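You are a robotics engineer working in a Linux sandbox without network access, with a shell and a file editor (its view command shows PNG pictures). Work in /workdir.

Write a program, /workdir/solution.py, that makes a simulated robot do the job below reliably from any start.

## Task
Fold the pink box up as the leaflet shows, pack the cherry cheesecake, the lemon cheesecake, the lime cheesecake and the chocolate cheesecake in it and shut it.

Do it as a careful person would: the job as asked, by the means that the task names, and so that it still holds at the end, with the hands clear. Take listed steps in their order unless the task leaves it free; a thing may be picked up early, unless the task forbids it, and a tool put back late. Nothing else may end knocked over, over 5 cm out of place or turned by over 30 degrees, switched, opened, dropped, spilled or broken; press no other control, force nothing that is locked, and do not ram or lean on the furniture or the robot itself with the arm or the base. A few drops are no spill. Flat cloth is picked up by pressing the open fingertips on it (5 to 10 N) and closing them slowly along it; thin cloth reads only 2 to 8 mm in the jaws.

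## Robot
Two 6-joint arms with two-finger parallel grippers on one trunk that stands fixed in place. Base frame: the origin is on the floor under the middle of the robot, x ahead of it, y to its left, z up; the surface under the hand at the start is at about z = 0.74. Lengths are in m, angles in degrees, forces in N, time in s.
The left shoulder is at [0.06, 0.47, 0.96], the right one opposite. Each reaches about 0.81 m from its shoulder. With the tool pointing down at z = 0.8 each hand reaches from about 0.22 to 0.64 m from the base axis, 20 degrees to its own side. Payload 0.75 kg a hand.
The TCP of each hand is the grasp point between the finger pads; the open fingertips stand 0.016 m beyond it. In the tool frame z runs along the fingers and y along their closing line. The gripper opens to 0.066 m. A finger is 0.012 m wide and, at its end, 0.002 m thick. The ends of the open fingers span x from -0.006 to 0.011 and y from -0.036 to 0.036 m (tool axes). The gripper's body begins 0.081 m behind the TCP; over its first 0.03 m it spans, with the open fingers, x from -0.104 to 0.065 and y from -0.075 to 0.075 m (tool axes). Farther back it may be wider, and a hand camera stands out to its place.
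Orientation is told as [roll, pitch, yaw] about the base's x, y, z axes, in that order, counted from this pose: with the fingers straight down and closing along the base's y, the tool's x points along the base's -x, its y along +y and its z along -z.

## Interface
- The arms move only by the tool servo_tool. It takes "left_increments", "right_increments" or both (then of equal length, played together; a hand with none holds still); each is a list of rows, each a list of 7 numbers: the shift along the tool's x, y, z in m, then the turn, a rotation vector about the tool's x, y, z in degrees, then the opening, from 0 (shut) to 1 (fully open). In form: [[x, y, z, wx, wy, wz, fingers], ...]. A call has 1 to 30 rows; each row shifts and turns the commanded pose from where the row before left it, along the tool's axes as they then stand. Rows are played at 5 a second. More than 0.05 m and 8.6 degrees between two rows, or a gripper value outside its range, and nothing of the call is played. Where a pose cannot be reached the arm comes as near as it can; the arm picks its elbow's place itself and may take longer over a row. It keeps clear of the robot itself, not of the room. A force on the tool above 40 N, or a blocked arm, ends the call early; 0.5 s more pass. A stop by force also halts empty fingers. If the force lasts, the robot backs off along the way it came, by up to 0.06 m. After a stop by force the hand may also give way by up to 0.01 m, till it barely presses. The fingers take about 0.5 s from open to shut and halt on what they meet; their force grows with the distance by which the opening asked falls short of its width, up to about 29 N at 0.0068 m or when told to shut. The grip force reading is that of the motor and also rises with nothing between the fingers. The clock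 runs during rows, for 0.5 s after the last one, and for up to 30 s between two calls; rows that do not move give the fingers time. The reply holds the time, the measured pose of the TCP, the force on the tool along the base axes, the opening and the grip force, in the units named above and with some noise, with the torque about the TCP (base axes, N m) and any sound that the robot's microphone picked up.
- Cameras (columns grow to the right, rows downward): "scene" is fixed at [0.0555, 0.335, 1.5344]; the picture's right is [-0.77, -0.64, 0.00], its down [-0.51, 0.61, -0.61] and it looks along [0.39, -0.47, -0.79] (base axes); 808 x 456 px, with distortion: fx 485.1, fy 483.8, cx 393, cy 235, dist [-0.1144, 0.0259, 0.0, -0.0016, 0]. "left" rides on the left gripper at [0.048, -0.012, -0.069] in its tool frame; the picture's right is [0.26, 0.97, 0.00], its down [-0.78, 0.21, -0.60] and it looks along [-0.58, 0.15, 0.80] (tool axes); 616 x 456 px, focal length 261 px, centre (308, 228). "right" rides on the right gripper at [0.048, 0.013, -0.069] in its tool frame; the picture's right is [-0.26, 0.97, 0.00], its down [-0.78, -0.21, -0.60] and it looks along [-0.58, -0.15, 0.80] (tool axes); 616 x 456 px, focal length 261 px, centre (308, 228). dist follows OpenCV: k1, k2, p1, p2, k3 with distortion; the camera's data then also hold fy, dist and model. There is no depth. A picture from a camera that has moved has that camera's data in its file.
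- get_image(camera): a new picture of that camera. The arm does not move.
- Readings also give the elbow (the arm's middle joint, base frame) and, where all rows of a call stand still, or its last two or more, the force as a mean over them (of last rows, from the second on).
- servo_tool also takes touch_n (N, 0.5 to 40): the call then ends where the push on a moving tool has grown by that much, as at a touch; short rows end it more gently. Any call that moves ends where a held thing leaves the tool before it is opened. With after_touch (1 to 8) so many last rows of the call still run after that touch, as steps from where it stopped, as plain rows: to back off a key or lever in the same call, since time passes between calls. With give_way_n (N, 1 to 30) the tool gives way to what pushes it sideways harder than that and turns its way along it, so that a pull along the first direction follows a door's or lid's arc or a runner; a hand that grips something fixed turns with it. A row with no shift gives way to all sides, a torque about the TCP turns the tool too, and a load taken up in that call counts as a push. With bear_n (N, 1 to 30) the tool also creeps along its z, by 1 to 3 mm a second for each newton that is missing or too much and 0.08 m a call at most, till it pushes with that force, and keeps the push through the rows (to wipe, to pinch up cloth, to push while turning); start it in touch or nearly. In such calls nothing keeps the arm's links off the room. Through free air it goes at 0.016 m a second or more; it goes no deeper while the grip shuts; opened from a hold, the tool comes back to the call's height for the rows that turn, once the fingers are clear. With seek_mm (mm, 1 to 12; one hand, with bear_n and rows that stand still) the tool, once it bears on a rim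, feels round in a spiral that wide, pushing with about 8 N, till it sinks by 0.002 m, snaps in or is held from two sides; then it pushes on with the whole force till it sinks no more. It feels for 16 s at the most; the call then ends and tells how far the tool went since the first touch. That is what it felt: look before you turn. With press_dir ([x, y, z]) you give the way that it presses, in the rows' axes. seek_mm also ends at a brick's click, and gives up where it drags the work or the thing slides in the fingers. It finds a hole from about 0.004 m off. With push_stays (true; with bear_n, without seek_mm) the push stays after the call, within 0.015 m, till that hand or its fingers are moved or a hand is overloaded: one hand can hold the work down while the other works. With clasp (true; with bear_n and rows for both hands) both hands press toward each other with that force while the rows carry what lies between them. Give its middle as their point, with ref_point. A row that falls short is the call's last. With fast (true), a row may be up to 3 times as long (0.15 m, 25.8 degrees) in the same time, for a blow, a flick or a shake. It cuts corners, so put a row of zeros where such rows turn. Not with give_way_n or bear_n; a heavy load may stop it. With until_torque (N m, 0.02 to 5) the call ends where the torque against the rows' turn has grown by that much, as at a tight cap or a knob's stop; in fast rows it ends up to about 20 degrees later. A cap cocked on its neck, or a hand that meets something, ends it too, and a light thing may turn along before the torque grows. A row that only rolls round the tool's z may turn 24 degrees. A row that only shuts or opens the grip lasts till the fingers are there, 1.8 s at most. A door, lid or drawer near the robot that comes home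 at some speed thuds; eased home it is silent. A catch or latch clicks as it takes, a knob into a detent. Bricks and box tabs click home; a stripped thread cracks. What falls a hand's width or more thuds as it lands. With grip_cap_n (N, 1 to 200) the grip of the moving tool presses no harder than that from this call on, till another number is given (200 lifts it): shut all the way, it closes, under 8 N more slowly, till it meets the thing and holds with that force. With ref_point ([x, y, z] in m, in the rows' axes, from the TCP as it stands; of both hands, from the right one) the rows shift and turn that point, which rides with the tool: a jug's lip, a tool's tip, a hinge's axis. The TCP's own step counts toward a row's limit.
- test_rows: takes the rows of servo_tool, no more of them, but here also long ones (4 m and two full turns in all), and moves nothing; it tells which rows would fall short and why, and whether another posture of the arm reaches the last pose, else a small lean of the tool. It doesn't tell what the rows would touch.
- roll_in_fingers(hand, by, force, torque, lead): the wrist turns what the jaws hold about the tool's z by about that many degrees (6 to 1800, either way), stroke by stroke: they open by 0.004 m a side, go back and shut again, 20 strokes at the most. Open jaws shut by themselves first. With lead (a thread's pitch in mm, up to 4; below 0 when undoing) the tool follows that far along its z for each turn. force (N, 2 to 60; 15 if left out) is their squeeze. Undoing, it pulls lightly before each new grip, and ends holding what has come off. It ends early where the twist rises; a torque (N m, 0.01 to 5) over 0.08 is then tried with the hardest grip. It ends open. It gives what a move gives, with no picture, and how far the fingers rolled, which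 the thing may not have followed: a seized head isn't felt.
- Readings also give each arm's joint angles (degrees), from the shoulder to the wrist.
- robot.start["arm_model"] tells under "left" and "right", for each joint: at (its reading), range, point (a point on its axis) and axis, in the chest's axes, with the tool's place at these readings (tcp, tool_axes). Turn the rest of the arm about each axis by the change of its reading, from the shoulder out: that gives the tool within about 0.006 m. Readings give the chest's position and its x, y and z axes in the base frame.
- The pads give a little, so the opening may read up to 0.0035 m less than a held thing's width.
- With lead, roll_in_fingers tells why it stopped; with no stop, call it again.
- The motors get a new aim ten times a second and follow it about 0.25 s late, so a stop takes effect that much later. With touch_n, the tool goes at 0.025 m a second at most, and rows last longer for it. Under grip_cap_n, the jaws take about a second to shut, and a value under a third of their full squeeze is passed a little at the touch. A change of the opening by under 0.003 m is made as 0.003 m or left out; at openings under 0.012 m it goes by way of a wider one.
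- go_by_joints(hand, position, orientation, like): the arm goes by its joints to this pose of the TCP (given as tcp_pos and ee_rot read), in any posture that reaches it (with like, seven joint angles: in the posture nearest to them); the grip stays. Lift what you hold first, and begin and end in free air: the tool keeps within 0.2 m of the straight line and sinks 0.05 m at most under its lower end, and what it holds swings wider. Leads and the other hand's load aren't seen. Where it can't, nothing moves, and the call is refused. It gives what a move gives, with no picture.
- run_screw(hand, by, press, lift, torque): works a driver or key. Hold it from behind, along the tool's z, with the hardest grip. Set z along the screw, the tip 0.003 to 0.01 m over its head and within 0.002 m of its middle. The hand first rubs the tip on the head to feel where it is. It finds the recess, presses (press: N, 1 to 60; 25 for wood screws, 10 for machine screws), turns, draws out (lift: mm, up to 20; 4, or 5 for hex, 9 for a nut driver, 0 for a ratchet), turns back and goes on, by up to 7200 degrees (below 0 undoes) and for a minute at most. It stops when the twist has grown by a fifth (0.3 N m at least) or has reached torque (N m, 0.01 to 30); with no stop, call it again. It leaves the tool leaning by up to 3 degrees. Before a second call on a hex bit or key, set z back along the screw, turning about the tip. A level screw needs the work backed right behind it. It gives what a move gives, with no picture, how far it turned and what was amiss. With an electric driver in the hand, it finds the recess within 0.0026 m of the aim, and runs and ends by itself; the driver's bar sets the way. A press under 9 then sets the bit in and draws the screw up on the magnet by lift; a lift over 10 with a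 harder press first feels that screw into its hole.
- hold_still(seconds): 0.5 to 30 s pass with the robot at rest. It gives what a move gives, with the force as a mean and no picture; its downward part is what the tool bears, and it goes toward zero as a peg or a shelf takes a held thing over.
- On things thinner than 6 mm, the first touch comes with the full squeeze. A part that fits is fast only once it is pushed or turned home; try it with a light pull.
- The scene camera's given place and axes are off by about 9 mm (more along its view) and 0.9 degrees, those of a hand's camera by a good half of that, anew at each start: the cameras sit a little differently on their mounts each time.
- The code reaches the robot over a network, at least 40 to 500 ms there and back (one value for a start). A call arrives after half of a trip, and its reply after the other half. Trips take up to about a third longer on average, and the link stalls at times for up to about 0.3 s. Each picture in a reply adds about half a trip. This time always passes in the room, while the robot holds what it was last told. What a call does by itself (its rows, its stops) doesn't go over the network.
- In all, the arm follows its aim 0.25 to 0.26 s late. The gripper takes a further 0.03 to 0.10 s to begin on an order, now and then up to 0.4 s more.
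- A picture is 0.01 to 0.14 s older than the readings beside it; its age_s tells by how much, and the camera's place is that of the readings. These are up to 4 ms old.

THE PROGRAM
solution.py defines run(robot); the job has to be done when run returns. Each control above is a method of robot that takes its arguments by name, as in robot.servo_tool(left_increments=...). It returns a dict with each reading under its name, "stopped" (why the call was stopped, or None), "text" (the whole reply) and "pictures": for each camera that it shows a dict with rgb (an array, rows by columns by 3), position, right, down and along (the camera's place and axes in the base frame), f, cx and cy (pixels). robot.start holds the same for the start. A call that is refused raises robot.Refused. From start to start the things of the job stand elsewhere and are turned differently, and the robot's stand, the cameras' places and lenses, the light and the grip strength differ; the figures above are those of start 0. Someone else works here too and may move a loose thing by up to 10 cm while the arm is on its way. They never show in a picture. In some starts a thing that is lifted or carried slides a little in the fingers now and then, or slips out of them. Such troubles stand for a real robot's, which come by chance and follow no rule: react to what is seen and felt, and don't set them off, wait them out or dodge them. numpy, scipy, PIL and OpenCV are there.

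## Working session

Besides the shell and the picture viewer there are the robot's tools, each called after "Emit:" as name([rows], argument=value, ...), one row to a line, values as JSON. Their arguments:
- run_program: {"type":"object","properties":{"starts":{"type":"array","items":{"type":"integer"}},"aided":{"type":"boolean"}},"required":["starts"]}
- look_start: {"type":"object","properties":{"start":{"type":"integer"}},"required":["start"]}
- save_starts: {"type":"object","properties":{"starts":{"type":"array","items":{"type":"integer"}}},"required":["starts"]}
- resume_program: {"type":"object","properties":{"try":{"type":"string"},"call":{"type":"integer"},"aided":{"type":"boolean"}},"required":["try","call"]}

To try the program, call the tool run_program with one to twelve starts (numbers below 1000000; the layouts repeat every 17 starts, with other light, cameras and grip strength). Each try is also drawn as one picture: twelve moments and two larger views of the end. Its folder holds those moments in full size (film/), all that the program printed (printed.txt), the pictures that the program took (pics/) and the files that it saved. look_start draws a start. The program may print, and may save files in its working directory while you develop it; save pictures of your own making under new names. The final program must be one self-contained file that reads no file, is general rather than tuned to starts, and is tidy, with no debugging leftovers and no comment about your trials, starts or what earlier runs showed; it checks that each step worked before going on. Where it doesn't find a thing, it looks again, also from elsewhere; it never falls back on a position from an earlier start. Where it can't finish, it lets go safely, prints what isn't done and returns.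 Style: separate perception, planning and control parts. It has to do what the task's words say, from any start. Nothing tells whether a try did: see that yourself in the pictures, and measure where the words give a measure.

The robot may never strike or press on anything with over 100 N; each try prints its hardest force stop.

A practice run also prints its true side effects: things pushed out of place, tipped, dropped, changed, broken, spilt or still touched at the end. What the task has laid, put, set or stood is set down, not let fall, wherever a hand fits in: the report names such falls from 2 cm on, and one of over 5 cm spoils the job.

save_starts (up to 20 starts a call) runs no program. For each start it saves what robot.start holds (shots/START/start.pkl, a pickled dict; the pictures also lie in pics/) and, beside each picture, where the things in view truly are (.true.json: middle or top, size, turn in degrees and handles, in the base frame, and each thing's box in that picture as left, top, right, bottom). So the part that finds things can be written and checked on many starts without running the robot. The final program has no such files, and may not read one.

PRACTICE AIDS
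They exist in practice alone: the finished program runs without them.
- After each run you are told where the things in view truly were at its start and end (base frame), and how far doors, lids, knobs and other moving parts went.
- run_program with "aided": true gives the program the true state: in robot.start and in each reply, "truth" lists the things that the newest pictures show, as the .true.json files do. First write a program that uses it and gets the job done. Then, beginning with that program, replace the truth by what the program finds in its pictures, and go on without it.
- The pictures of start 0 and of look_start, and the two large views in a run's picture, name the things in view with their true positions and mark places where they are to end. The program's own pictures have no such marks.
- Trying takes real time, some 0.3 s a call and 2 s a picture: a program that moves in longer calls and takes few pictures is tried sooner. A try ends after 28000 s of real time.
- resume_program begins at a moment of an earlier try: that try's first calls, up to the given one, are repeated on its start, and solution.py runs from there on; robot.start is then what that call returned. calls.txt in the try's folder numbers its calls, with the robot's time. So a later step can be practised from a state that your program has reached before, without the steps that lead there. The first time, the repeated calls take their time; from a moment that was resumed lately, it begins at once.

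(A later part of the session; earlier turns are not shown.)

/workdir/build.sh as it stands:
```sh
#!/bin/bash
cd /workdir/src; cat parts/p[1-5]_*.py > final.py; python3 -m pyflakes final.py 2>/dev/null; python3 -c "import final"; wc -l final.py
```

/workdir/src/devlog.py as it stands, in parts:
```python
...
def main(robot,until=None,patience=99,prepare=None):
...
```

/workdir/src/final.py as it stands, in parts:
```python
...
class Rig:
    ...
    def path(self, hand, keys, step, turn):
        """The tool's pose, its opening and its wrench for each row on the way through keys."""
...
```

```bash
cd /workdir && sed -n 321,640p src/parts/p5_job.py; cat l.sh
```

```text
                return
            full_pinches += angle > 22
            self.bring_box(*stages)
            self.pinch(crease, target, held)
            self.inspect('right', view)
        raise Setback('the panel does not stay up')

    def raise_side(self, name):
        self.crease_up(name, [name], ABOVE_BASE, 143, 20, 76, 68)

    def twist(self, name):
        """Grip a panel by its faces, fold it over and ease it back to where it rests."""
        rig, world, twist = self.rig, self.world, TWISTS[name]
        rig.travel('right', twist.key(world.folds).backed(45).jaws(26), world.box)
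        box = self.glance('right')
        folds, rest = world.folds, rest_angle(twist.target, twist.held)
        rig.approach('right', twist.key(folds), box)
        self.doubts[name] = -20, 120
        world.nudge(4, 2)
        self.grip_card('right')
        world.loosen(30, name)
        rig.move(box, rest=4, right=twist.sweep(folds, world.angle(name)))
        if rig.gap('right') < 0.8:
            raise Setback('the card slipped from the fingers')
        world.expect(4, **{name: rest})
        if twist.held:
            rig.wait(twist.held)
        back = twist.sweep(folds, rest)[-2::-1]
        rig.move(box, step=12, right=back + [back[-1].jaws(20, rows=3), back[-1].backed(45)])

    def fold_ears(self):
        def open_ears():
            return [ear for ear in EARS if self.world.angle(ear) < TWISTS[ear].least]

        for ear in open_ears():
            self.bring_box('ears', 'front', 'roll')
            self.pin('left', FRONT_PINS[ear[-2:]], 14)
            self.twist(ear)
            self.world.loosen(2, 'side' + ear[-2:])
        self.release()
        self.rig.travel('left', LEFT_PARK)
        self.inspect('right', ABOVE_BASE)
        if open_ears():
            raise Setback('an ear has sprung back')

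    def raise_front(self):
        rig, world = self.rig, self.world
        if world.angle('front') > 25:
            return
        self.crease_up('inner', ('front', 'roll'), ABOVE_FRONT, 70, 0, 16, 14)
        self.bring_box('front', 'roll')
        self.pin('right', BASE_PINS['right'], 19)
        (above, low), wedge, away = front_scoop()
        rig.travel('left', above, world.box)
        box = self.glance('left')
        rig.approach('left', low, box)
        self.doubts.update(front=(0, 70), inner=(0, 60))
        rig.move(box, step=7, rest=4, left=wedge)
        rig.move(box, step=12, left=away)
        world.expect(6, front=35)
        world.loosen(4, 'inner', *EARS[::3])
        world.nudge(3, 1)
        self.inspect('left', BEFORE_FRONT)
        if world.angle('front') < 25:
            raise Setback('the front wall did not come up')

    def roll_front(self):
        rig, world = self.rig, self.world
        if not self.locked:
            self.bring_box('roll')
            self.pin('right', BASE_PINS['right'], 19)
            rolls = [front_roll(tilt) for tilt in (30, 32, 34, 37, 40)]
            chosen = self.planner.choose('left', [sum(roll, []) for roll in rolls], world.box, 0)[0]
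            begin, peck, ease, level, down = rolls[chosen]
            rig.travel('left', begin[0].backed(25), world.box)
            box = self.glance('left')
            self.doubts.update(front=(0, 95), top=(0, 90), inner=(0, 130))
            rig.approach('left', begin, box)
            world.expect(15, front=55, top=15, inner=60)
            rig.move(box, step=7, rest=12, left=peck)
            rig.move(box, step=10, left=ease)
            rig.move(box, step=6, rest=3, left=level)
            rig.move(box, step=4, rest=3, left=down)
            self.release('right')
            self.lock(self.draw_in())
        self.rig.travel('right', ABOVE_LID, world.box)
        self.inspect('left', BEFORE_FRONT)
        if abs(world.angle('front') - 90) > 10:
            self.locked = False
            raise Setback('the front wall does not stand')

    def draw_in(self):
        """Draw the box nearer by the half-rolled wall while the left hand comes upright."""
        place = self.planner.station(['lock'], self.planner.places_ahead('lock'), 0.008)[0]
        if place is None:
            raise Setback('there is no room to draw the box within reach')
        half = on_table((self.world.place + place) / 2)
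        self.rig.move(step=8, turn=3, grip=Rig.FULL_GRIP, left=[
            straddling(-72, 27, 18, 17).on(half), straddling(-73, 22, 9, 14).on(on_table(place))])
        self.world.nudge(4, 1, place)
        return self.world.box

    def lock(self, box):
        """Squeeze the double wall and press on its top until the tabs click."""
        rig, world = self.rig, self.world
        world.expect(5, front=90, top=45, inner=120, side_l=87, side_r=87)
        clicks, shut = rig.clicks, replace(on_wall(20, 0), rows=3)
        rig.move(box, rest=3, left=shut)
        rig.move(box, rest=3, grip=10, left=shut)
        if not 6 < rig.gap('left') < 16:
            raise Setback('the double wall is not between the fingers')
        rig.travel('right', on_ridge(-10, 100), box)
        rig.approach('right', [on_ridge(-77, 75), on_ridge(-77, 63)], box)
        rig.move(box, step=2, rest=5, right=[on_ridge(-77, 55, (0, -5)), on_ridge(-76, 52, (1, -15)),
                                             on_ridge(-75, 50, (2, -24))])
        for grip in (3, Rig.FULL_GRIP) * 3:
            if rig.clicks == clicks:
                rig.move(box, rest=5, grip=grip, left=shut)
        rig.move(box, step=12, right=[on_ridge(-74, 56), on_ridge(-70, 75), on_ridge(0, 110)])
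        if rig.clicks == clicks:
            world.expect(15, front=70, top=40, inner=90)
            raise Setback('the tabs did not click')
        self.locked = True
        world.expect(1, front=90, side_l=89, side_r=89, **dict.fromkeys(EARS, 90))
        world.expect(3, top=77, inner=102)
        self.doubts = {'front': (40, 95)}
        rig.move(box, step=15, grip=Rig.FULL_GRIP, left=[on_wall(20, 28).jaws(28, rows=3), on_wall(80, 28)])

    def raise_back(self):
        """Tip the box so that the right hand gets under the lid, and swing lid and back wall up."""
        rig, world = self.rig, self.world
        if world.angle('back') > 25:
            return
        self.bring_box('back', 'wings')
        self.inspect('right', ABOVE_LID)
        wall = self.grip_front(Rig.FULL_GRIP).jaws(0)
        box = world.box
        self.doubts.update(back=(0, 70), lid=(-10, 40))
        rig.travel('right', behind(345, 110), box)
        rig.move(box, free=True, right=behind(345, 30))
        rig.move(box, left=[wall.on(tipped(angle)) for angle in (3, 6, 9)])
        rig.move(box, step=12, right=behind(288, 22))
        rig.move(box, step=15, left=[wall.on(tipped(angle)) for angle in (6, 3, 0)],
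                 right=[under_flap(angle, 0) for angle in (10, 15, 20)])
        world.expect(8, back=36, lid=10)
        world.nudge(4, 1.5)
        rig.move(box, rest=3, right=[under_flap(angle, 8) for angle in range(20, 91, 7)])
        rig.move(box, rest=18, right=[under_flap(91, angle) for angle in (15, 22, 30)])
        rig.move(box, right=[under_flap(91, 20), under_flap(91, 10),
                             *[under_flap(angle, 5) for angle in range(85, 29, -8)],
                             behind(350, 125), behind(350, 220)])
        rig.move(box, step=15, left=[wall.jaws(30, rows=3), wall.jaws(30).raised(60)])
        self.inspect('right', ABOVE_LID)
        if world.angle('back') < 25:
            raise Setback('the back wall did not come up')

    def fold_wings(self):
        def unfolded():
            return [name for name in (*WINGS, 'flap') if self.world.angle(name) < TWISTS[name].least]

        for name in unfolded():
            self.bring_box('wings')
            self.pin('left', BASE_PINS['left'], 15)
            self.doubts.update(back=(0, 60), lid=(-10, 40))
            self.twist(name)
            if name == 'flap':
                self.world.expect(6, back=min(self.world.angle('back'), 19))
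            self.world.loosen(4, 'back', 'lid', 'flap', *WINGS)
            self.inspect('right', ABOVE_LID)
        if unfolded():
            raise Setback('a wing or the flap has sprung back')
        self.release()

    # ---- Packing and shutting --------------------------------------------------------------------

    def see_cake(self, flavour, near, reach):
        """The middle of a cake's top, seen by the left hand within reach of a point; or None."""
        picture = self.look('left')
        self.world.follow([picture])
        camera = self.world.camera(picture)[0]
        guesses = [s.top for s in find_cakes(picture, camera, near[2], near[:2] - reach - 0.03,
                                             near[:2] + reach + 0.03) if flavour_of(s.tint) == flavour]
        for guess in guesses + [near]:
            top, share = fit_rim(picture, camera, guess)
            if share > 0.4 and norm(top[:2] - near[:2]) < reach:
                return top
        return None

    def free_spot(self, flavour):
        """Far cakes have to be held with leaning fingers, which suits the back row."""
        shoulder = self.rig.arms['left'].kinematics.shoulder
        waiting = sorted((name for name in FLAVOURS if name not in self.packed),
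                         key=lambda name: -norm(self.world.cakes[name] - shoulder))
        return [spot for spot in SPOTS if spot not in self.packed.values()][waiting.index(flavour)]

    def pack(self, flavour):
        rig, world = self.rig, self.world
        self.bring_box('pack')
        if flavour in self.tried or not self.packed:
            self.search_cakes([name for name in FLAVOURS if name not in self.packed])
        self.tried.add(flavour)
        spot = self.free_spot(flavour)
        least = self.planner.spot_tilt(spot)
        tilt, heading = self.planner.cake_grasp(flavour, least)
        top = world.cakes[flavour]
        rig.travel('left', on_cake(top, tilt, heading, OPEN).raised(60))
        for height, reach in ((28, 0.03), (0, 0.01)):
            top = self.see_cake(flavour, top, reach)
            if top is None:
                raise Setback('the cake is not where it was seen')
            world.cakes[flavour] = top
            key = on_cake(top, tilt, heading, OPEN)
            if height:
                rig.approach('left', key.raised(height), tolerance=1.5)
        rig.move(step=8, free=True, left=key)
        rig.set_jaws('left', 0, grip=4, rest=8)
        if not 34 < rig.gap('left') < 50:
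            raise Setback('the cake is not between the fingers')
        del world.cakes[flavour]
        rig.move(step=12, left=key.jaws(0).raised(45))

        key = on_cake(spot_top(spot), max(least, min(tilt, most_tilt(spot))), 90, 0)
        rig.travel('left', key.raised(62), world.box, lowest=70)
        box = self.glance('left')
        if rig.gap('left') < 30:
            raise Setback('the cake slipped from the fingers')
        rig.approach('left', key.raised(30), box, tolerance=1.5)
        rig.move(box, step=7, rest=2, left=key.raised(-1))
        rig.move(box, left=key.raised(-1).jaws(55, rows=3))
        rig.move(box, step=12, left=key.jaws(55).raised(75))
        world.nudge(2, 1)
        top = self.see_cake(flavour, apply(box, spot_top(spot) + 0.0025 * UP), 0.015)
        if top is None:
            raise Setback('the cake is not on its spot')
        self.packed[flavour] = spot

    def swing_lid(self):
        """Scoop the lid up from behind and lean it over until the flap hangs above the front wall."""
        rig, world = self.rig, self.world
        box, back, lid = world.box, world.angle('back'), world.angle('lid')
        _, y, z = card_point('lid', 0, 276.2, 0, back=back, lid=lid)
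        under = max(12, z - 50)
        rig.travel('right', behind(y + 60, z + 60, OPEN), box)
        rig.move(box, free=True, right=[behind(y + 50, under, OPEN), behind(y - 15, under, OPEN)])
        self.doubts.update(back=(0, 95), lid=(0, 95))
        rig.move(box, step=15, right=[behind_lid(angle, lid, 128, (angle - 90) / 5)
                                      for angle in np.linspace(back, 90, 9)])
        rig.move(box, step=10, right=[
            behind_lid(90, angle, np.interp(angle, (10, 67), (128, 62)), force=angle / 22)
            for angle in np.linspace(min(lid + 8, 67), 67, 8)])
        world.expect(2, back=89)
        world.expect(4, lid=67)
        world.nudge(4, 1)

    def tuck(self):
        """Bend the flap in behind the front wall and press the lid down; the right hand backs the box."""
        rig, world = self.rig, self.world
        flap = world.angle('flap')
        rig.travel('left', on_flap(23, flap, 30, back=90), world.box)
        box = self.glance('left')
        rig.approach('left', on_flap(23, flap, 8, back=90), box)
        rig.move(box, step=5, left=on_flap(23, flap + 5))
        rig.approach('right', [behind_lid(90, 67, 62, -25), behind(100, 90, OPEN),
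                               behind(94, 38, OPEN, at=(5, 0, 0))], box)
        backing = [behind(84, 38, OPEN, force=(0, -force, 0), at=(5, 0, 0)) for force in (1, 2.5)]
        rig.move(box, step=5, right=backing[0])
        self.doubts['flap'] = 0, 110
        rig.move(box, step=5, rest=3, right=backing[1],
                 left=[on_flap(23, angle, force=(angle - 55) / 20) for angle in (70, 80, 90, 100, 106)])
        rig.move(box, rest=3, left=[on_flap(slope, np.interp(slope, (12, 17), (100, 106)), force=2.5)
                                    for slope in (20, 17, 14, 12)])
        rig.move(box, turn=5, rest=3, left=[on_lid(11, 30, 30, 2), on_lid(10, 10, 32, 2), on_lid(9, 3, 32, 2)])
        rig.move(box, step=4, rest=12, left=[on_lid(5, 3, 32, 3), on_lid(1, 3, 32, 5), on_lid(0, 3, 32, 12)])
        rig.move(box, step=6, left=[on_lid(0, 3, 32, off=5), on_lid(0, 3, 32, off=50)],
                 right=behind(110, 70, OPEN))
        world.expect(2, back=87, lid=92, flap=88)
        world.nudge(4, 1)

    def is_shut(self):
        angle = self.world.angle
        return angle('back') > 80 and angle('back', 'lid') > 174 and angle('flap') > 70

    def shut(self):
        rig, world = self.rig, self.world
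        if not self.is_shut():
            self.bring_box('pack')
            self.go_to_view('left', BEFORE_FRONT)
            self.inspect('right', ABOVE_LID)
            self.swing_lid()
            self.inspect('left', BEFORE_FRONT)
            self.tuck()
            self.inspect('left', BEFORE_FRONT)
        if not self.is_shut():
            raise Setback('the lid is not down')
        rig.travel('left', on_front_edge(90), world.box)
        box = self.glance('left')
        rig.approach('left', on_front_edge(61), box, tolerance=1)
        rig.move(box, step=3, rest=3, left=[on_front_edge(54, 4), on_front_edge(52, 24)])
        rig.wait(25)
        rig.move(box, step=10, left=[on_front_edge(54), on_front_edge(100)])
        self.doubts.update(back=(40, 95), lid=(40, 95))
        self.inspect('left', BEFORE_FRONT)
        if not self.is_shut():
            raise Setback('the lid has come up again')


def run(robot):
    Job(robot).run()
#!/bin/bash
# l.sh RUN [start] : summary of all starts of a run, or the log of one
cd /workdir/runs
if [ -z "$2" ]; then for d in $(ls -d $1_* | sort -V); do echo "== $d: $(grep STEP $d/out.txt | tail -1 | cut -c1-60) // $(tail -1 $d/out.txt | cut -c1-40)"; grep -E "SETBACK|CRASH|Error|REFUSED|Not done" $d/out.txt | cut -c1-${W:-190}; done
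else grep -E "${3:-.}" $1_start$2/out.txt | awk -v a=${A:-0} -v b=${B:-99999} '{c=substr($2,2)+0; if($2!~/^c[0-9]/||(c>=a&&c<=b))print}' | cut -c1-${W:-190}; fi
```

```bash
cd /workdir && cat > solution.py <<'E'
import sys;sys.path.insert(0,'/workdir/src')
import devlog
def run(robot):devlog.main(robot,patience=2)
E
./build.sh
```

```text
2368 final.py
```

Emit:
run_program(starts=[0,4,5,12], aided=true)

```text
start 0: the program ran to its end; ended at 106 s after 53 calls; force stops 0; side effects: none; picture: runs/048_start0/film.png
truly, at the start (base frame, m): pink box middle [0.458, -0.188, 0.741], turned 162.0 degrees; cherry cheesecake middle [0.305, 0.167, 0.762], turned -110.0 degrees; pink box inside top [0.457, -0.19, 0.743], turned 162.0 degrees; lemon cheesecake middle [0.381, 0.141, 0.762], turned -60.0 degrees; lime cheesecake middle [0.456, 0.114, 0.762], turned -10.0 degrees; chocolate cheesecake middle [0.532, 0.087, 0.762], turned 40.0 degrees; cake board middle [0.418, 0.127, 0.745], turned -110.0 degrees; pink box right side middle [0.357, -0.155, 0.741], turned to -0.0 degrees (shut 90.0, open 0.0); pink box right back ear middle [0.325, -0.253, 0.741], turned to 0.0 degrees (shut 90.0, open 0.0); pink box back wall middle [0.425, -0.287, 0.741], turned to -0.0 degrees (shut 90.0, open 0.0); pink box right front ear middle [0.39, -0.055, 0.741], turned to -0.0 degrees (shut 90.0, open 0.0); pink box front wall middle [0.491, -0.09, 0.741], turned to -0.0 degrees (shut 90.0, open 0.0); pink box inner wall middle [0.508, -0.037, 0.741], turned to 0.0 degrees (shut 90.0, open 0.0); pink box right lid wing middle [0.302, -0.353, 0.741], turned to 0.0 degrees (shut 90.0, open 0.0); pink box wall top middle [0.499, -0.063, 0.741], turned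 to -0.0 degrees (shut 90.0, open 0.0); pink box lid middle [0.394, -0.38, 0.741], turned to 0.0 degrees (shut 90.0, open 0.0)
truly, at the end (base frame, m): pink box middle [0.458, -0.188, 0.741], turned 162.0 degrees; cherry cheesecake middle [0.305, 0.167, 0.762], turned -110.0 degrees; pink box inside top [0.457, -0.19, 0.743], turned 162.0 degrees; lemon cheesecake middle [0.381, 0.141, 0.762], turned -60.0 degrees; lime cheesecake middle [0.456, 0.114, 0.762], turned -10.0 degrees; chocolate cheesecake middle [0.532, 0.087, 0.762], turned 40.0 degrees; pink box back wall middle [0.425, -0.287, 0.741], turned to -0.0 degrees (shut 90.0, open 0.0); pink box left back ear middle [0.526, -0.319, 0.741], turned to 0.0 degrees (shut 90.0, open 0.0); pink box left side middle [0.559, -0.221, 0.741], turned to -0.0 degrees (shut 90.0, open 0.0); pink box right back ear middle [0.325, -0.253, 0.741], turned to 0.0 degrees (shut 90.0, open 0.0); pink box right side middle [0.357, -0.155, 0.741], turned to -0.0 degrees (shut 90.0, open 0.0); pink box lid middle [0.394, -0.38, 0.741], turned to 0.0 degrees (shut 90.0, open 0.0); pink box front wall middle [0.491, -0.09, 0.741], turned to -0.0 degrees (shut 90.0, open 0.0); pink box left lid wing middle [0.484, -0.413, 0.741], turned to 0.0 degrees (shut 90.0, open 0.0); pink box right lid wing middle [0.302, -0.353, 0.741], turned to 0.0 degrees (shut 90.0, open 0.0); pink box wall top middle [0.499, -0.063, 0.741], turned to -0.0 degrees (shut 90.0, open 0.0)
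truly, parts that move: pink box right side turns from 90 (shut) to 0 (open) degrees: -0 at the start, -0 to -0 on the way, -0 at the end; pink box right back ear turns from 90 (shut) to 0 (open) degrees: 0 at the start, 0 to 0 on the way, 0 at the end; pink box back wall turns from 90 (shut) to 0 (open) degrees: -0 at the start, -0 to -0 on the way, -0 at the end; pink box right front ear turns from 90 (shut) to 0 (open) degrees: -0 at the start, -0 to -0 on the way, -0 at the end; pink box front wall turns from 90 (shut) to 0 (open) degrees: -0 at the start, -0 to -0 on the way, -0 at the end; pink box inner wall turns from 90 (shut) to 0 (open) degrees: 0 at the start, 0 to 0 on the way, 0 at the end; pink box right lid wing turns from 90 (shut) to 0 (open) degrees: 0 at the start, 0 to 0 on the way, 0 at the end; pink box wall top turns from 90 (shut) to 0 (open) degrees: -0 at the start, -0 to -0 on the way, -0 at the end

start 4: the program ran to its end; ended at 125 s after 72 calls; force stops 0; side effects: cake box left side is still touched; picture: runs/048_start4/film.png
truly, at the start (base frame, m): pink box middle [0.416, -0.178, 0.741], turned -168.0 degrees; cherry cheesecake middle [0.618, 0.057, 0.762], turned 82.0 degrees; pink box inside top [0.417, -0.18, 0.743], turned -168.0 degrees; lemon cheesecake middle [0.539, 0.069, 0.762], turned 132.0 degrees; lime cheesecake middle [0.459, 0.08, 0.762], turned -178.0 degrees; chocolate cheesecake middle [0.38, 0.091, 0.762], turned -128.0 degrees; pink box right side middle [0.313, -0.2, 0.741], turned to -0.0 degrees (shut 90.0, open 0.0); pink box inner wall middle [0.383, -0.022, 0.741], turned to 0.0 degrees (shut 90.0, open 0.0); pink box right back ear middle [0.334, -0.301, 0.741],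 turned to 0.0 degrees (shut 90.0, open 0.0); cake board middle [0.499, 0.074, 0.745], turned 82.0 degrees; pink box back wall middle [0.438, -0.279, 0.741], turned to -0.0 degrees (shut 90.0, open 0.0); pink box wall top middle [0.389, -0.049, 0.741], turned to -0.0 degrees (shut 90.0, open 0.0); pink box right front ear middle [0.291, -0.097, 0.741], turned to -0.0 degrees (shut 90.0, open 0.0); pink box front wall middle [0.395, -0.076, 0.741], turned to -0.0 degrees (shut 90.0, open 0.0); pink box left side middle [0.52, -0.156, 0.741], turned to -0.0 degrees (shut 90.0, open 0.0); pink box right lid wing middle [0.365, -0.399, 0.741], turned to 0.0 degrees (shut 90.0, open 0.0)
truly, at the end (base frame, m): pink box middle [0.334, -0.198, 0.742], turned -168.0 degrees; cherry cheesecake middle [0.618, 0.057, 0.762], turned 82.0 degrees; pink box inside top [0.335, -0.199, 0.743], turned -168.0 degrees; lemon cheesecake middle [0.539, 0.069, 0.762], turned 132.0 degrees; lime cheesecake middle [0.459, 0.08, 0.762], turned -178.0 degrees; chocolate cheesecake middle [0.38, 0.091, 0.762], turned -128.0 degrees; pink box left side middle [0.425, -0.178, 0.764], turned to 62.7 degrees (shut 90.0, open 0.0); pink box left front ear middle [0.402, -0.075, 0.764], turned to 0.0 degrees (shut 90.0, open 0.0); pink box front wall middle [0.312, -0.096, 0.742], turned to 0.5 degrees (shut 90.0, open 0.0); pink box back wall middle [0.356, -0.299, 0.742], turned to -0.0 degrees (shut 90.0, open 0.0); pink box wall top middle [0.306, -0.069, 0.742], turned to -0.1 degrees (shut 90.0, open 0.0); pink box inner wall middle [0.3, -0.042, 0.742], turned to -0.1 degrees (shut 90.0, open 0.0); pink box right side middle [0.23, -0.221, 0.742], turned to 0.8 degrees (shut 90.0, open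 0.0); pink box left lid wing middle [0.472, -0.378, 0.742], turned to 0.8 degrees (shut 90.0, open 0.0); pink box right front ear middle [0.208, -0.118, 0.742], turned to 0.3 degrees (shut 90.0, open 0.0); pink box lid middle [0.378, -0.395, 0.742], turned to 0.0 degrees (shut 90.0, open 0.0)
truly, parts that move: pink box right side turns from 90 (shut) to 0 (open) degrees: -0 at the start, -0 to 0.9 on the way, 0.8 at the end; pink box inner wall turns from 90 (shut) to 0 (open) degrees: 0 at the start, -0.1 to 0 on the way, -0.1 at the end; pink box right back ear turns from 90 (shut) to 0 (open) degrees: 0 at the start, 0 to 0.7 on the way, 0.6 at the end; pink box back wall turns from 90 (shut) to 0 (open) degrees: -0 at the start, -0.8 to 0.1 on the way, -0 at the end; pink box wall top turns from 90 (shut) to 0 (open) degrees: -0 at the start, -0.1 to -0 on the way, -0.1 at the end; pink box right front ear turns from 90 (shut) to 0 (open) degrees: -0 at the start, -0 to 0.3 on the way, 0.3 at the end; pink box front wall turns from 90 (shut) to 0 (open) degrees: -0 at the start, -0 to 0.5 on the way, 0.5 at the end; pink box left side turns from 90 (shut) to 0 (open) degrees: -0 at the start, -0 to 119.3 on the way, 62.7 at the end

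start 5: the program ran to its end; ended at 5 s after 5 calls; force stops 0; side effects: none; picture: runs/048_start5/film.png
truly, at the start (base frame, m): pink box middle [0.499, -0.268, 0.742], turned -176.0 degrees; cherry cheesecake middle [0.295, 0.059, 0.762], turned -99.0 degrees; pink box inside top [0.5, -0.27, 0.743], turned -176.0 degrees; lemon cheesecake middle [0.374, 0.046, 0.762], turned -49.0 degrees; lime cheesecake middle [0.453, 0.034, 0.762], turned 1.0 degrees; chocolate cheesecake middle [0.532, 0.021, 0.762], turned 51.0 degrees; cake board middle [0.413, 0.04, 0.745], turned -99.0 degrees; pink box right side middle [0.394, -0.276, 0.742], turned to -0.0 degrees (shut 90.0, open 0.0); pink box right front ear middle [0.386, -0.172, 0.742], turned to -0.0 degrees (shut 90.0, open 0.0); pink box front wall middle [0.492, -0.165, 0.742], turned to -0.0 degrees (shut 90.0, open 0.0); pink box right back ear middle [0.402, -0.379, 0.741], turned to 0.0 degrees (shut 90.0, open 0.0); pink box wall top middle [0.489, -0.137, 0.741], turned to 0.0 degrees (shut 90.0, open 0.0); pink box inner wall middle [0.487, -0.109, 0.741], turned to 0.0 degrees (shut 90.0, open 0.0); pink box back wall middle [0.507, -0.372, 0.742], turned to 0.0 degrees (shut 90.0, open 0.0); pink box left side middle [0.605, -0.26, 0.742], turned to -0.0 degrees (shut 90.0, open 0.0); pink box left front ear middle [0.597, -0.156, 0.742], turned to -0.0 degrees (shut 90.0, open 0.0)
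truly, at the end (base frame, m): pink box middle [0.499, -0.268, 0.742], turned -176.0 degrees; cherry cheesecake middle [0.295, 0.059, 0.762], turned -99.0 degrees; pink box inside top [0.5, -0.27, 0.743], turned -176.0 degrees; lemon cheesecake middle [0.374, 0.046, 0.762], turned -49.0 degrees; lime cheesecake middle [0.453, 0.034, 0.762], turned 1.0 degrees; chocolate cheesecake middle [0.532, 0.021, 0.762], turned 51.0 degrees; cake board middle [0.413, 0.04, 0.745], turned -99.0 degrees; pink box right front ear middle [0.386, -0.172, 0.742], turned to -0.0 degrees (shut 90.0, open 0.0); pink box right side middle [0.394, -0.276, 0.742], turned to -0.0 degrees (shut 90.0, open 0.0); pink box front wall middle [0.492, -0.165, 0.742], turned to -0.0 degrees (shut 90.0, open 0.0); pink box inner wall middle [0.487, -0.109, 0.741], turned to 0.0 degrees (shut 90.0, open 0.0); pink box wall top middle [0.489, -0.137, 0.741], turned to 0.0 degrees (shut 90.0, open 0.0); pink box right back ear middle [0.402, -0.379, 0.741], turned to 0.0 degrees (shut 90.0, open 0.0); cheesecloth middle [0.697, 0.095, 0.761], its own corners [[0.671, 0.082, 0.742], [0.653, 0.19, 0.765], [0.717, 0.118, 0.806], [0.768, -0.026, 0.741]], 23% lying open; pink box back wall middle [0.507, -0.372, 0.742], turned to 0.0 degrees (shut 90.0, open 0.0); pink box left front ear middle [0.597, -0.156, 0.742], turned to -0.0 degrees (shut 90.0, open 0.0)
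truly, parts that move: pink box right side turns from 90 (shut) to 0 (open) degrees: -0 at the start, -0 to -0 on the way, -0 at the end; pink box right front ear turns from 90 (shut) to 0 (open) degrees: -0 at the start, -0 to -0 on the way, -0 at the end; pink box front wall turns from 90 (shut) to 0 (open) degrees: -0 at the start, -0 to -0 on the way, -0 at the end; pink box right back ear turns from 90 (shut) to 0 (open) degrees: 0 at the start, 0 to 0 on the way, 0 at the end; pink box wall top turns from 90 (shut) to 0 (open) degrees: 0 at the start, 0 to 0 on the way, 0 at the end; pink box inner wall turns from 90 (shut) to 0 (open) degrees: 0 at the start, 0 to 0 on the way, 0 at the end; pink box back wall turns from 90 (shut) to 0 (open) degrees: 0 at the start, 0 to 0 on the way, 0 at the end; pink box left side turns from 90 (shut) to 0 (open) degrees: -0 at the start, -0 to -0 on the way, -0 at the end

start 12: the program ran to its end; ended at 491 s after 197 calls; force stops 1, the hardest at 40 N; side effects: cake box is still touched; picture: runs/048_start12/film.png
truly, at the start (base frame, m): pink box middle [0.522, -0.201, 0.741], turned 168.0 degrees; cherry cheesecake middle [0.381, 0.143, 0.762], turned -97.0 degrees; pink box inside top [0.521, -0.203, 0.743], turned 168.0 degrees; lemon cheesecake middle [0.46, 0.134, 0.762], turned -47.0 degrees; pink box right side middle [0.418, -0.18, 0.741], turned to -0.0 degrees (shut 90.0, open 0.0); pink box right front ear middle [0.439, -0.077, 0.741], turned to -0.0 degrees (shut 90.0, open 0.0); pink box right back ear middle [0.397, -0.281, 0.741], turned to 0.0 degrees (shut 90.0, open 0.0); pink box front wall middle [0.543, -0.1, 0.741], turned to -0.0 degrees (shut 90.0, open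 0.0); pink box back wall middle [0.501, -0.303, 0.741], turned to -0.0 degrees (shut 90.0, open 0.0); pink box wall top middle [0.548, -0.072, 0.741], turned to -0.0 degrees (shut 90.0, open 0.0); pink box inner wall middle [0.554, -0.045, 0.741], turned to 0.0 degrees (shut 90.0, open 0.0); pink box right lid wing middle [0.387, -0.383, 0.741], turned to 0.0 degrees (shut 90.0, open 0.0); pink box left side middle [0.626, -0.223, 0.741], turned to -0.0 degrees (shut 90.0, open 0.0); pink box lid middle [0.481, -0.399, 0.741], turned to 0.0 degrees (shut 90.0, open 0.0); pink box left front ear middle [0.647, -0.12, 0.741], turned to -0.0 degrees (shut 90.0, open 0.0); pink box left back ear middle [0.605, -0.324, 0.741], turned to 0.0 degrees (shut 90.0, open 0.0)
truly, at the end (base frame, m): pink box middle [0.361, -0.199, 0.741], turned -176.0 degrees; cherry cheesecake middle [0.381, 0.143, 0.762], turned -97.0 degrees; pink box inside top [0.362, -0.201, 0.743], turned -176.0 degrees; lemon cheesecake middle [0.46, 0.134, 0.762], turned -47.0 degrees; lime cheesecake middle [0.54, 0.125, 0.762], turned 3.0 degrees; chocolate cheesecake middle [0.619, 0.116, 0.762], turned 53.0 degrees; pink box inner wall middle [0.351, -0.066, 0.797], turned to 25.0 degrees (shut 90.0, open 0.0); pink box left back ear middle [0.425, -0.271, 0.77], turned to 89.1 degrees (shut 90.0, open 0.0); pink box right back ear middle [0.31, -0.279, 0.769], turned to 89.3 degrees (shut 90.0, open 0.0); pink box left side middle [0.446, -0.193, 0.766], turned to 81.6 degrees (shut 90.0, open 0.0); pink box right side middle [0.277, -0.206, 0.766], turned to 82.1 degrees (shut 90.0, open 0.0); pink box back wall middle [0.369, -0.303, 0.741], turned to 0.1 degrees (shut 90.0, open 0.0);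 pink box right front ear middle [0.3, -0.127, 0.77], turned to 87.5 degrees (shut 90.0, open 0.0); pink box left front ear middle [0.412, -0.117, 0.77], turned to 84.4 degrees (shut 90.0, open 0.0); pink box lid middle [0.377, -0.401, 0.742], turned to -0.1 degrees (shut 90.0, open 0.0); cake board middle [0.5, 0.13, 0.745], turned -97.0 degrees
truly, parts that move: pink box right side turns from 90 (shut) to 0 (open) degrees: -0 at the start, -0 to 139.2 on the way, 82.1 at the end; pink box right front ear turns from 90 (shut) to 0 (open) degrees: -0 at the start, -10.4 to 149.9 on the way, 87.5 at the end; pink box right back ear turns from 90 (shut) to 0 (open) degrees: 0 at the start, -10.4 to 153.7 on the way, 89.3 at the end; pink box front wall turns from 90 (shut) to 0 (open) degrees: -0 at the start, -0.5 to 79.2 on the way, 37.6 at the end; pink box back wall turns from 90 (shut) to 0 (open) degrees: -0 at the start, -1.2 to 0.2 on the way, 0.1 at the end; pink box wall top turns from 90 (shut) to 0 (open) degrees: -0 at the start, -0.4 to 12.4 on the way, 0.9 at the end; pink box inner wall turns from 90 (shut) to 0 (open) degrees: 0 at the start, -0.1 to 52.8 on the way, 25 at the end; pink box right lid wing turns from 90 (shut) to 0 (open) degrees: 0 at the start, 0 to 0 on the way, 0 at the end
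```

```bash
cd /workdir; ./l.sh 048; W=210 ./l.sh 048 0 | head -90
```

```text
== 048_start0:    0 c0 STEP find the box and the cakes 06:01:29 cpu 1 //  105 c53 END 06:04:06 cpu 21
  27 c15 SETBACK find the box and the cakes : no cheesecake seen of cherry @ survey:1854 search_cakes:1873
  66 c34 SETBACK find the box and the cakes : no cheesecake seen of cherry @ survey:1854 search_cakes:1873
 105 c53 SETBACK find the box and the cakes : no cheesecake seen of cherry @ survey:1854 search_cakes:1873
== 048_start4:   23 c14 STEP raise the left side 06:02:07 cpu 7 //  125 c72 END 06:04:50 cpu 15
  84 c50 SETBACK raise the left side : stopped in row 19 (right hand): the held thing left the tool; the commanded pose is now the measured one @ raise_side:2069 crease_up:2064 pinch:2040 mo
 107 c62 SETBACK raise the left side : the right hand cannot reach [ 0.5  -0.19  0.78] @ raise_side:2069 crease_up:2063 bring_box:1939 slide_by_side:1967 move:1686 path:1661 joints:1322
 125 c72 SETBACK raise the left side : the right hand cannot reach [ 0.49 -0.19  0.78] @ raise_side:2069 crease_up:2063 bring_box:1939 slide_by_side:1967 move:1686 path:1661 joints:1322
== 048_start5:    0 c0 STEP find the box and the cakes 06:01:29 cpu 1 //    2 c4 END 06:01:37 cpu 3
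   2 c4 REFUSED servo_tool was refused: 1.0015151515151517 is not a number from 0 to 1
   2 c4 CRASH Traceback (most recent call last):
KeyError: 'right_force'
== 048_start12:  448 c180 STEP roll the inner wall over the ears 06:13:13 cp //  490 c197 END 06:14:19 cpu 29
 454 c182 SETBACK roll the inner wall over the ears : the box is not as it was last seen @ roll_front:2136 glance:1810
 458 c184 SETBACK in recover: stopped in row 2 (right hand): the force on the tool passed its limit at 40 N (the readings are from after the stop); the commanded pose is now the measured one
 490 c197 SETBACK roll the inner wall over the ears : the box is not as it was last seen @ roll_front:2136 glance:1810
   0 c0 STEP find the box and the cakes 06:01:29 cpu 1
   3 c3   ! survey taken
   3 c4   ! survey taken
   3 c4   mount right True [1 -0 -9 4 -3 4]
   3 c4   see survey r ok 588/634 s0.001 c4862 1.9s E[451 -180 161]  | T[458 -188 162]
  10 c5     m inspect.go_to_view.travel r tip [-2 59 169] err [-2 -1 -1] F [3 4 -0] w66.0 sq0
  10 c6   ! survey.inspect taken
  10 c6   see survey.inspect r ok 184/200 s0.000 c4192 0.1s E[449 -180 161]  | T[458 -188 162]
  10 c7   ! survey taken
  10 c7   mount left True [-3 -8 7 -2 2 6]
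  10 c7   see survey l ok 60/72 s0.001 c2142 0.9s E[451 -182 161]  | T[458 -188 162]
  15 c8     m survey.search_cakes.travel l tip [144 -258 201] err [0 2 1] F [4 -2 -0] w66.0 sq0
  15 c9   ! survey.search_cakes taken
  15 c9   see survey.search_cakes l ok 85/92 s0.005 c2190 0.1s E[454 -186 161]  | T[458 -188 162]
  19 c10     m survey.search_cakes.travel l tip [86 -230 219] err [0 1 -1] F [-7 4 0] w66.0 sq0
  19 c11   ! survey.search_cakes taken
  19 c11   see survey.search_cakes l ok 161/171 s0.002 c2499 0.1s E[453 -187 161]  | T[458 -188 162]
  23 c12     m survey.search_cakes.travel l tip [227 -276 189] err [0 2 -1] F [-4 3 -1] w66.0 sq0
  23 c13   ! survey.search_cakes taken
  23 c13   see survey.search_cakes l ok 97/106 s0.001 c1513 0.1s E[453 -187 161]  | T[458 -188 162]
  27 c14     m survey.search_cakes.travel l tip [127 -197 250] err [3 0 -0] F [5 -3 -2] w66.0 sq0
  27 c15   ! survey.search_cakes taken
  27 c15   see survey.search_cakes l ok 281/290 s0.001 c1777 0.2s E[453 -187 161]  | T[458 -188 162]
  27 c15   cakes lem[382 145 773] lim[457 117 772] cho[528 88 774] board [414 136 -20] | T che[305 167 762] lem[381 141 762] lim[456 114 762] cho[532 87 762]
  27 c15 SETBACK find the box and the cakes : no cheesecake seen of cherry @ survey:1854 search_cakes:1873
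  27 c15 PRINT find the box and the cakes: no cheesecake seen of cherry
  31 c16     m recover.let_go r tip [6 53 229] err [2 -1 -1] F [-0 -0 -3] w66.0 sq0
  34 c17     m recover.travel l tip [212 -327 193] err [1 -1 3] F [-4 2 -0] w66.0 sq0
  36 c18     m inspect.go_to_view.travel r tip [-0 62 170] err [-0 2 -0] F [-1 -1 3] w66.0 sq0
  36 c19   ! recover.inspect taken
  36 c19   see recover.inspect r ok 187/206 s0.000 c4195 0.2s E[453 -187 161]  | T[458 -188 162]
  41 c22   ! survey taken
  41 c23   ! survey taken
  41 c23   see survey r ok 530/571 s0.001 c5125 2.1s E[453 -187 161]  | T[458 -188 162]
  49 c24     m inspect.go_to_view.travel r tip [0 60 168] err [0 0 -2] F [3 4 -0] w66.0 sq0
  49 c25   ! survey.inspect taken
  49 c25   see survey.inspect r ok 191/203 s0.000 c4251 0.1s E[452 -187 161]  | T[458 -188 162]
  49 c26   ! survey taken
  49 c26   see survey l ok 85/91 s0.005 c2136 1.0s E[452 -187 161]  | T[458 -188 162]
  54 c27     m survey.search_cakes.travel l tip [144 -263 199] err [-3 1 -1] F [1 -1 -1] w66.0 sq0
  54 c28   ! survey.search_cakes taken
  54 c28   see survey.search_cakes l ok 84/91 s0.004 c2139 0.1s E[452 -187 161]  | T[458 -188 162]
  58 c29     m survey.search_cakes.travel l tip [84 -233 218] err [1 -0 -2] F [-7 4 0] w66.0 sq0
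  58 c30   ! survey.search_cakes taken
  58 c30   see survey.search_cakes l ok 154/167 s0.002 c2437 0.1s E[452 -187 161]  | T[458 -188 162]
  62 c31     m survey.search_cakes.travel l tip [226 -280 188] err [-0 -2 -2] F [-4 3 -1] w66.0 sq0
  62 c32   ! survey.search_cakes taken
  62 c32   see survey.search_cakes l ok 90/97 s0.000 c1499 0.2s E[452 -187 161]  | T[458 -188 162]
  66 c33     m survey.search_cakes.travel l tip [123 -198 249] err [-1 -0 -1] F [6 -3 -1] w66.0 sq0
  66 c34   ! survey.search_cakes taken
  66 c34   see survey.search_cakes l ok 279/291 s0.001 c1842 0.2s E[452 -188 161]  | T[458 -188 162]
  66 c34   cakes lem[379 144 772] lim[453 116 774] cho[528 88 774] board [414 132 -20] | T che[305 167 762] lem[381 141 762] lim[456 114 762] cho[532 87 762]
  66 c34 SETBACK find the box and the cakes : no cheesecake seen of cherry @ survey:1854 search_cakes:1873
  66 c34 PRINT find the box and the cakes: no cheesecake seen of cherry
  70 c35     m recover.let_go r tip [-0 61 230] err [-0 1 -0] F [1 0 -3] w66.0 sq0
  73 c36     m recover.travel l tip [212 -329 191] err [1 -3 1] F [-5 2 -0] w66.0 sq0
  75 c37     m inspect.go_to_view.travel r tip [-0 62 170] err [-0 2 0] F [-1 -1 3] w66.0 sq0
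  75 c38   ! recover.inspect taken
  75 c38   see recover.inspect r ok 195/207 s0.000 c4209 0.1s E[452 -188 161]  | T[458 -188 162]
  80 c41   ! survey taken
  80 c42   ! survey taken
  80 c42   see survey r ok 529/571 s0.001 c5119 1.9s E[452 -187 161]  | T[458 -188 162]
  87 c43     m inspect.go_to_view.travel r tip [-1 60 169] err [-1 0 -1] F [3 4 -1] w66.0 sq0
  87 c44   ! survey.inspect taken
  87 c44   see survey.inspect r ok 187/202 s0.000 c4213 0.1s E[452 -187 161]  | T[458 -188 162]
  87 c45   ! survey taken
  87 c45   see survey l ok 83/90 s0.004 c2138 1.1s E[452 -187 161]  | T[458 -188 162]
  93 c46     m survey.search_cakes.travel l tip [145 -263 199] err [-1 0 -1] F [5 -2 -1] w66.0 sq0
  93 c47   ! survey.search_cakes taken
  93 c47   see survey.search_cakes l ok 87/93 s0.003 c2135 0.1s E[452 -187 161]  | T[458 -188 162]
  97 c48     m survey.search_cakes.travel l tip [82 -235 219] err [-1 -2 -1] F [-7 4 0] w66.0 sq0
  97 c49   ! survey.search_cakes taken
  97 c49   see survey.search_cakes l ok 152/165 s0.002 c2409 0.1s E[452 -187 161]  | T[458 -188 162]
 101 c50     m survey.search_cakes.travel l tip [227 -277 189] err [1 1 -1] F [-4 2 -1] w66.0 sq0
 101 c51   ! survey.search_cakes taken
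 101 c51   see survey.search_cakes l ok 94/101 s0.000 c1518 0.1s E[452 -187 161]  | T[458 -188 162]
 105 c52     m survey.search_cakes.travel l tip [124 -198 249] err [-0 0 -1] F [6 -4 -2] w66.0 sq0
 105 c53   ! survey.search_cakes taken
 105 c53   see survey.search_cakes l ok 280/291 s0.001 c1840 0.2s E[452 -187 161]  | T[458 -188 162]
 105 c53   cakes lem[378 144 772] lim[453 116 773] cho[528 88 774] board [410 132 -20] | T che[305 167 762] lem[381 141 762] lim[456 114 762] cho[532 87 762]
 105 c53 SETBACK find the box and the cakes : no cheesecake seen of cherry @ survey:1854 search_cakes:1873
 105 c53 PRINT find the box and the cakes: no cheesecake seen of cherry
 105 c53 EXIT
 105 c53 END 06:04:06 cpu 21
```

```bash
cd /workdir && W=210 ./l.sh 048 5; W=210 ./l.sh 048 4 'see|SETB|STEP|!|station|mount|cakes'
```

```text
   0 c0 STEP find the box and the cakes 06:01:29 cpu 1
   2 c3   ! survey taken
   2 c4   ! survey taken
   2 c4   mount right True [-0 -2 -0 -6 -11 3]
   2 c4   see survey r ok 371/390 s0.003 c3314 2.0s E[502 -274 184]  | T[499 -268 184]
   2 c4 REFUSED servo_tool was refused: 1.0015151515151517 is not a number from 0 to 1
   2 c4 CRASH Traceback (most recent call last):
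  File "/workdir/src/final.py", line 1612, in call
    reply = getattr(self.robot, control)(**arguments)
           ~~~~~~~~~~~~^^
Refused: 1.0015151515151517 is not a number from 0 to 1
The above exception was the direct cause of the following exception:
Traceback (most recent call last):
  File "/workdir/src/devlog.py", line 54, in _
    try:old(s,*a,**k)
        ~~~^^^^^^^^^^
  File "/workdir/src/final.py", line 1696, in move
    self.check(self.call('servo_tool', **increments, **options), keys)
               ~~~~~~~~~^^^^^^^^^^^^^^^^^^^^^^^^^^^^^^^^^^^^^^^
  File "/workdir/src/devlog.py", line 37, in <lambda>
    old=getattr(cls,name);setattr(cls,name,lambda s,*a,**k:fn(old,s,*a,**k))
                                                           ~~^^^^^^^^^^^^^^
  File "/workdir/src/devlog.py", line 42, in _
    try:r=old(s,control,**k)
          ~~~^^^^^^^^^^^^^^^
  File "/workdir/src/final.py", line 1615, in call
    raise Setback(f'{control} was refused: {refusal}') from refusal
final.Setback: servo_tool was refused: 1.0015151515151517 is not a number from 0 to 1
During handling of the above exception, another exception occurred:
Traceback (most recent call last):
  File "/workdir/src/devlog.py", line 118, in main
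    job.run()
    ~~~~~~~^^
  File "/workdir/src/final.py", line 1778, in run
    if not self.persist(title, action):
           ~~~~~~~~~~~~^^^^^^^^^^^^^^^
  File "/workdir/src/devlog.py", line 37, in <lambda>
    old=getattr(cls,name);setattr(cls,name,lambda s,*a,**k:fn(old,s,*a,**k))
                                                           ~~^^^^^^^^^^^^^^
  File "/workdir/src/devlog.py", line 96, in _
    return old(s,title,act)
  File "/workdir/src/final.py", line 1790, in persist
    action()
    ~~~~~~^^
  File "/workdir/src/devlog.py", line 94, in act
    try:action()
        ~~~~~~^^
  File "/workdir/src/final.py", line 1850, in survey
    self.inspect('right', ABOVE_BASE)
    ~~~~~~~~~~~~^^^^^^^^^^^^^^^^^^^^^
  File "/workdir/src/final.py", line 1817, in inspect
    self.go_to_view(hand, view)
    ~~~~~~~~~~~~~~~^^^^^^^^^^^^
  File "/workdir/src/final.py", line 1827, in go_to_view
    self.rig.travel(hand, options[self.planner.choose(hand, [[k] for k in options], np.eye(4))[0]])
    ~~~~~~~~~~~~~~~^^^^^^^^^^^^^^^^^^^^^^^^^^^^^^^^^^^^^^^^^^^^^^^^^^^^^^^^^^^^^^^^^^^^^^^^^^^^^^^^
  File "/workdir/src/final.py", line 1724, in travel
    self.move(turn=8, free=True, **{hand: self.planner.route(hand, self.goal[hand], key, lowest)})
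    ~~~~~~~~~^^^^^^^^^^^^^^^^^^^^^^^^^^^^^^^^^^^^^^^^^^^^^^^^^^^^^^^^^^^^^^^^^^^^^^^^^^^^^^^^^^^^^
  File "/workdir/src/devlog.py", line 37, in <lambda>
    old=getattr(cls,name);setattr(cls,name,lambda s,*a,**k:fn(old,s,*a,**k))
                                                           ~~^^^^^^^^^^^^^^
  File "/workdir/src/devlog.py", line 58, in _
    if h in k and r:log('    m',where(),h[0],'tip',ints(apply(inverse(B),apply(s.world.tool(h),TIP))*1e3),'err',ints(s.error(h)@B[:3,:3]*1e3),'F',ints(np.array(r.get(h+'_mean force',r[h+'_force']))@B[:3,:3]),'w
                                                                                                                                                                                      ~^^^^^^^^^^^^
KeyError: 'right_force'
   2 c4 END 06:01:37 cpu 3
   0 c0 STEP find the box and the cakes 06:01:30 cpu 1
   2 c3   ! survey taken
   2 c4   ! survey taken
   2 c4   mount right True [-0 -1 10 1 -5 5]
   2 c4   see survey r ok 425/470 s0.002 c4704 1.9s E[409 -175 192]  | T[416 -178 192]
  10 c6   ! survey.inspect taken
  10 c6   see survey.inspect r ok 186/204 s0.000 c4489 0.1s E[408 -175 192]  | T[416 -178 192]
  10 c7   ! survey taken
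  10 c7   mount left True [1 3 7 -1 0 10]
  10 c7   see survey l ok 57/63 s0.002 c1776 0.9s E[409 -177 192]  | T[416 -178 192]
  13 c8     m survey.search_cakes.travel l tip [-50 -282 200] err [-1 1 0] F [-1 2 2] w66.0 sq0
  13 c9   ! survey.search_cakes taken
  13 c9   see survey.search_cakes l ok 55/59 s0.003 c1706 0.1s E[409 -177 192]  | T[416 -178 192]
  16 c10     m survey.search_cakes.travel l tip [-86 -224 218] err [1 -0 -2] F [-4 8 1] w66.0 sq0
  16 c11   ! survey.search_cakes taken
  16 c11   see survey.search_cakes l ok 72/121 s0.003 c1971 0.1s E[409 -177 192]  | T[416 -178 192]
  19 c12     m survey.search_cakes.travel l tip [11 -335 191] err [-0 1 1] F [-2 5 -0] w66.0 sq0
  19 c13   ! survey.search_cakes taken
  19 c13   see survey.search_cakes l ok 45/63 s0.001 c1599 0.2s E[410 -178 192]  | T[416 -178 192]
  19 c13   cakes lem[531 71 779] lim[452 81 775] che[609 58 777] cho[374 93 775] board [490 80 -8] | T che[618 57 762] lem[539 69 762] lim[459 80 762] cho[380 91 762]
  23 c14 STEP raise the left side 06:02:07 cpu 7
  26 c16   ! crease_up.pinch.glance taken
  26 c16   see crease_up.pinch.glance r ok 98/108 s0.001 c7115 0.1s E[409 -177 191]  | T[416 -178 192]
  44 c27   ! raise_side.crease_up.inspect taken
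  44 c27   see raise_side.crease_up.inspect r ok 185/228 s0.000 c4556 0.4s E[405 -178 192] sL7 | T[412 -179 192]
  47 c29   ! crease_up.pinch.glance taken
  47 c29   see crease_up.pinch.glance r ok 91/93 s0.001 c6616 0.1s E[405 -177 192] sL7 | T[412 -179 192]
  68 c41   ! raise_side.crease_up.inspect taken
  68 c41   see raise_side.crease_up.inspect r ok 189/241 s0.000 c4565 0.4s E[392 -181 192] sL29 | T[398 -183 193]
  71 c43   ! crease_up.pinch.glance taken
  71 c43   see crease_up.pinch.glance r ok 105/115 s0.001 c6308 0.1s E[391 -182 192] sL28 | T[398 -183 193]
  84 c50   ! raise_side.crease_up.pinch stopped in row 19 (right hand): the held thing left the tool; the commanded pose is now the measured one
  84 c50 SETBACK raise the left side : stopped in row 19 (right hand): the held thing left the tool; the commanded pose is now the measured one @ raise_side:2069 crease_up:2064 pinch:2040 move:1696 check:1629
  96 c57   ! recover.inspect taken
  96 c57   see recover.inspect r ok 130/145 s0.001 c3896 3.8s E[328 -194 192] sL64 | T[337 -198 192]
  96 c57   station ('side_l',) [405 -190 180] 34 0.0s
 104 c60   ! bring_box.slide_by_side.glance taken
 104 c60   see bring_box.slide_by_side.glance r ok 64/86 s0.018 c2997 0.1s E[328 -195 192] sL63 | T[337 -198 192]
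 107 c62 SETBACK raise the left side : the right hand cannot reach [ 0.5  -0.19  0.78] @ raise_side:2069 crease_up:2063 bring_box:1939 slide_by_side:1967 move:1686 path:1661 joints:1322
 117 c67   ! recover.inspect taken
 117 c67   see recover.inspect r ok 171/204 s0.000 c4438 0.1s E[328 -193 192] sL63 | T[335 -197 192]
 117 c67   station ('side_l',) [405 -190 180] 34 0.0s
 121 c70   ! bring_box.slide_by_side.glance taken
 121 c70   see bring_box.slide_by_side.glance r ok 72/93 s0.012 c3033 0.1s E[327 -194 192] sL63 | T[335 -197 192]
 125 c72 SETBACK raise the left side : the right hand cannot reach [ 0.49 -0.19  0.78] @ raise_side:2069 crease_up:2063 bring_box:1939 slide_by_side:1967 move:1686 path:1661 joints:1322
```

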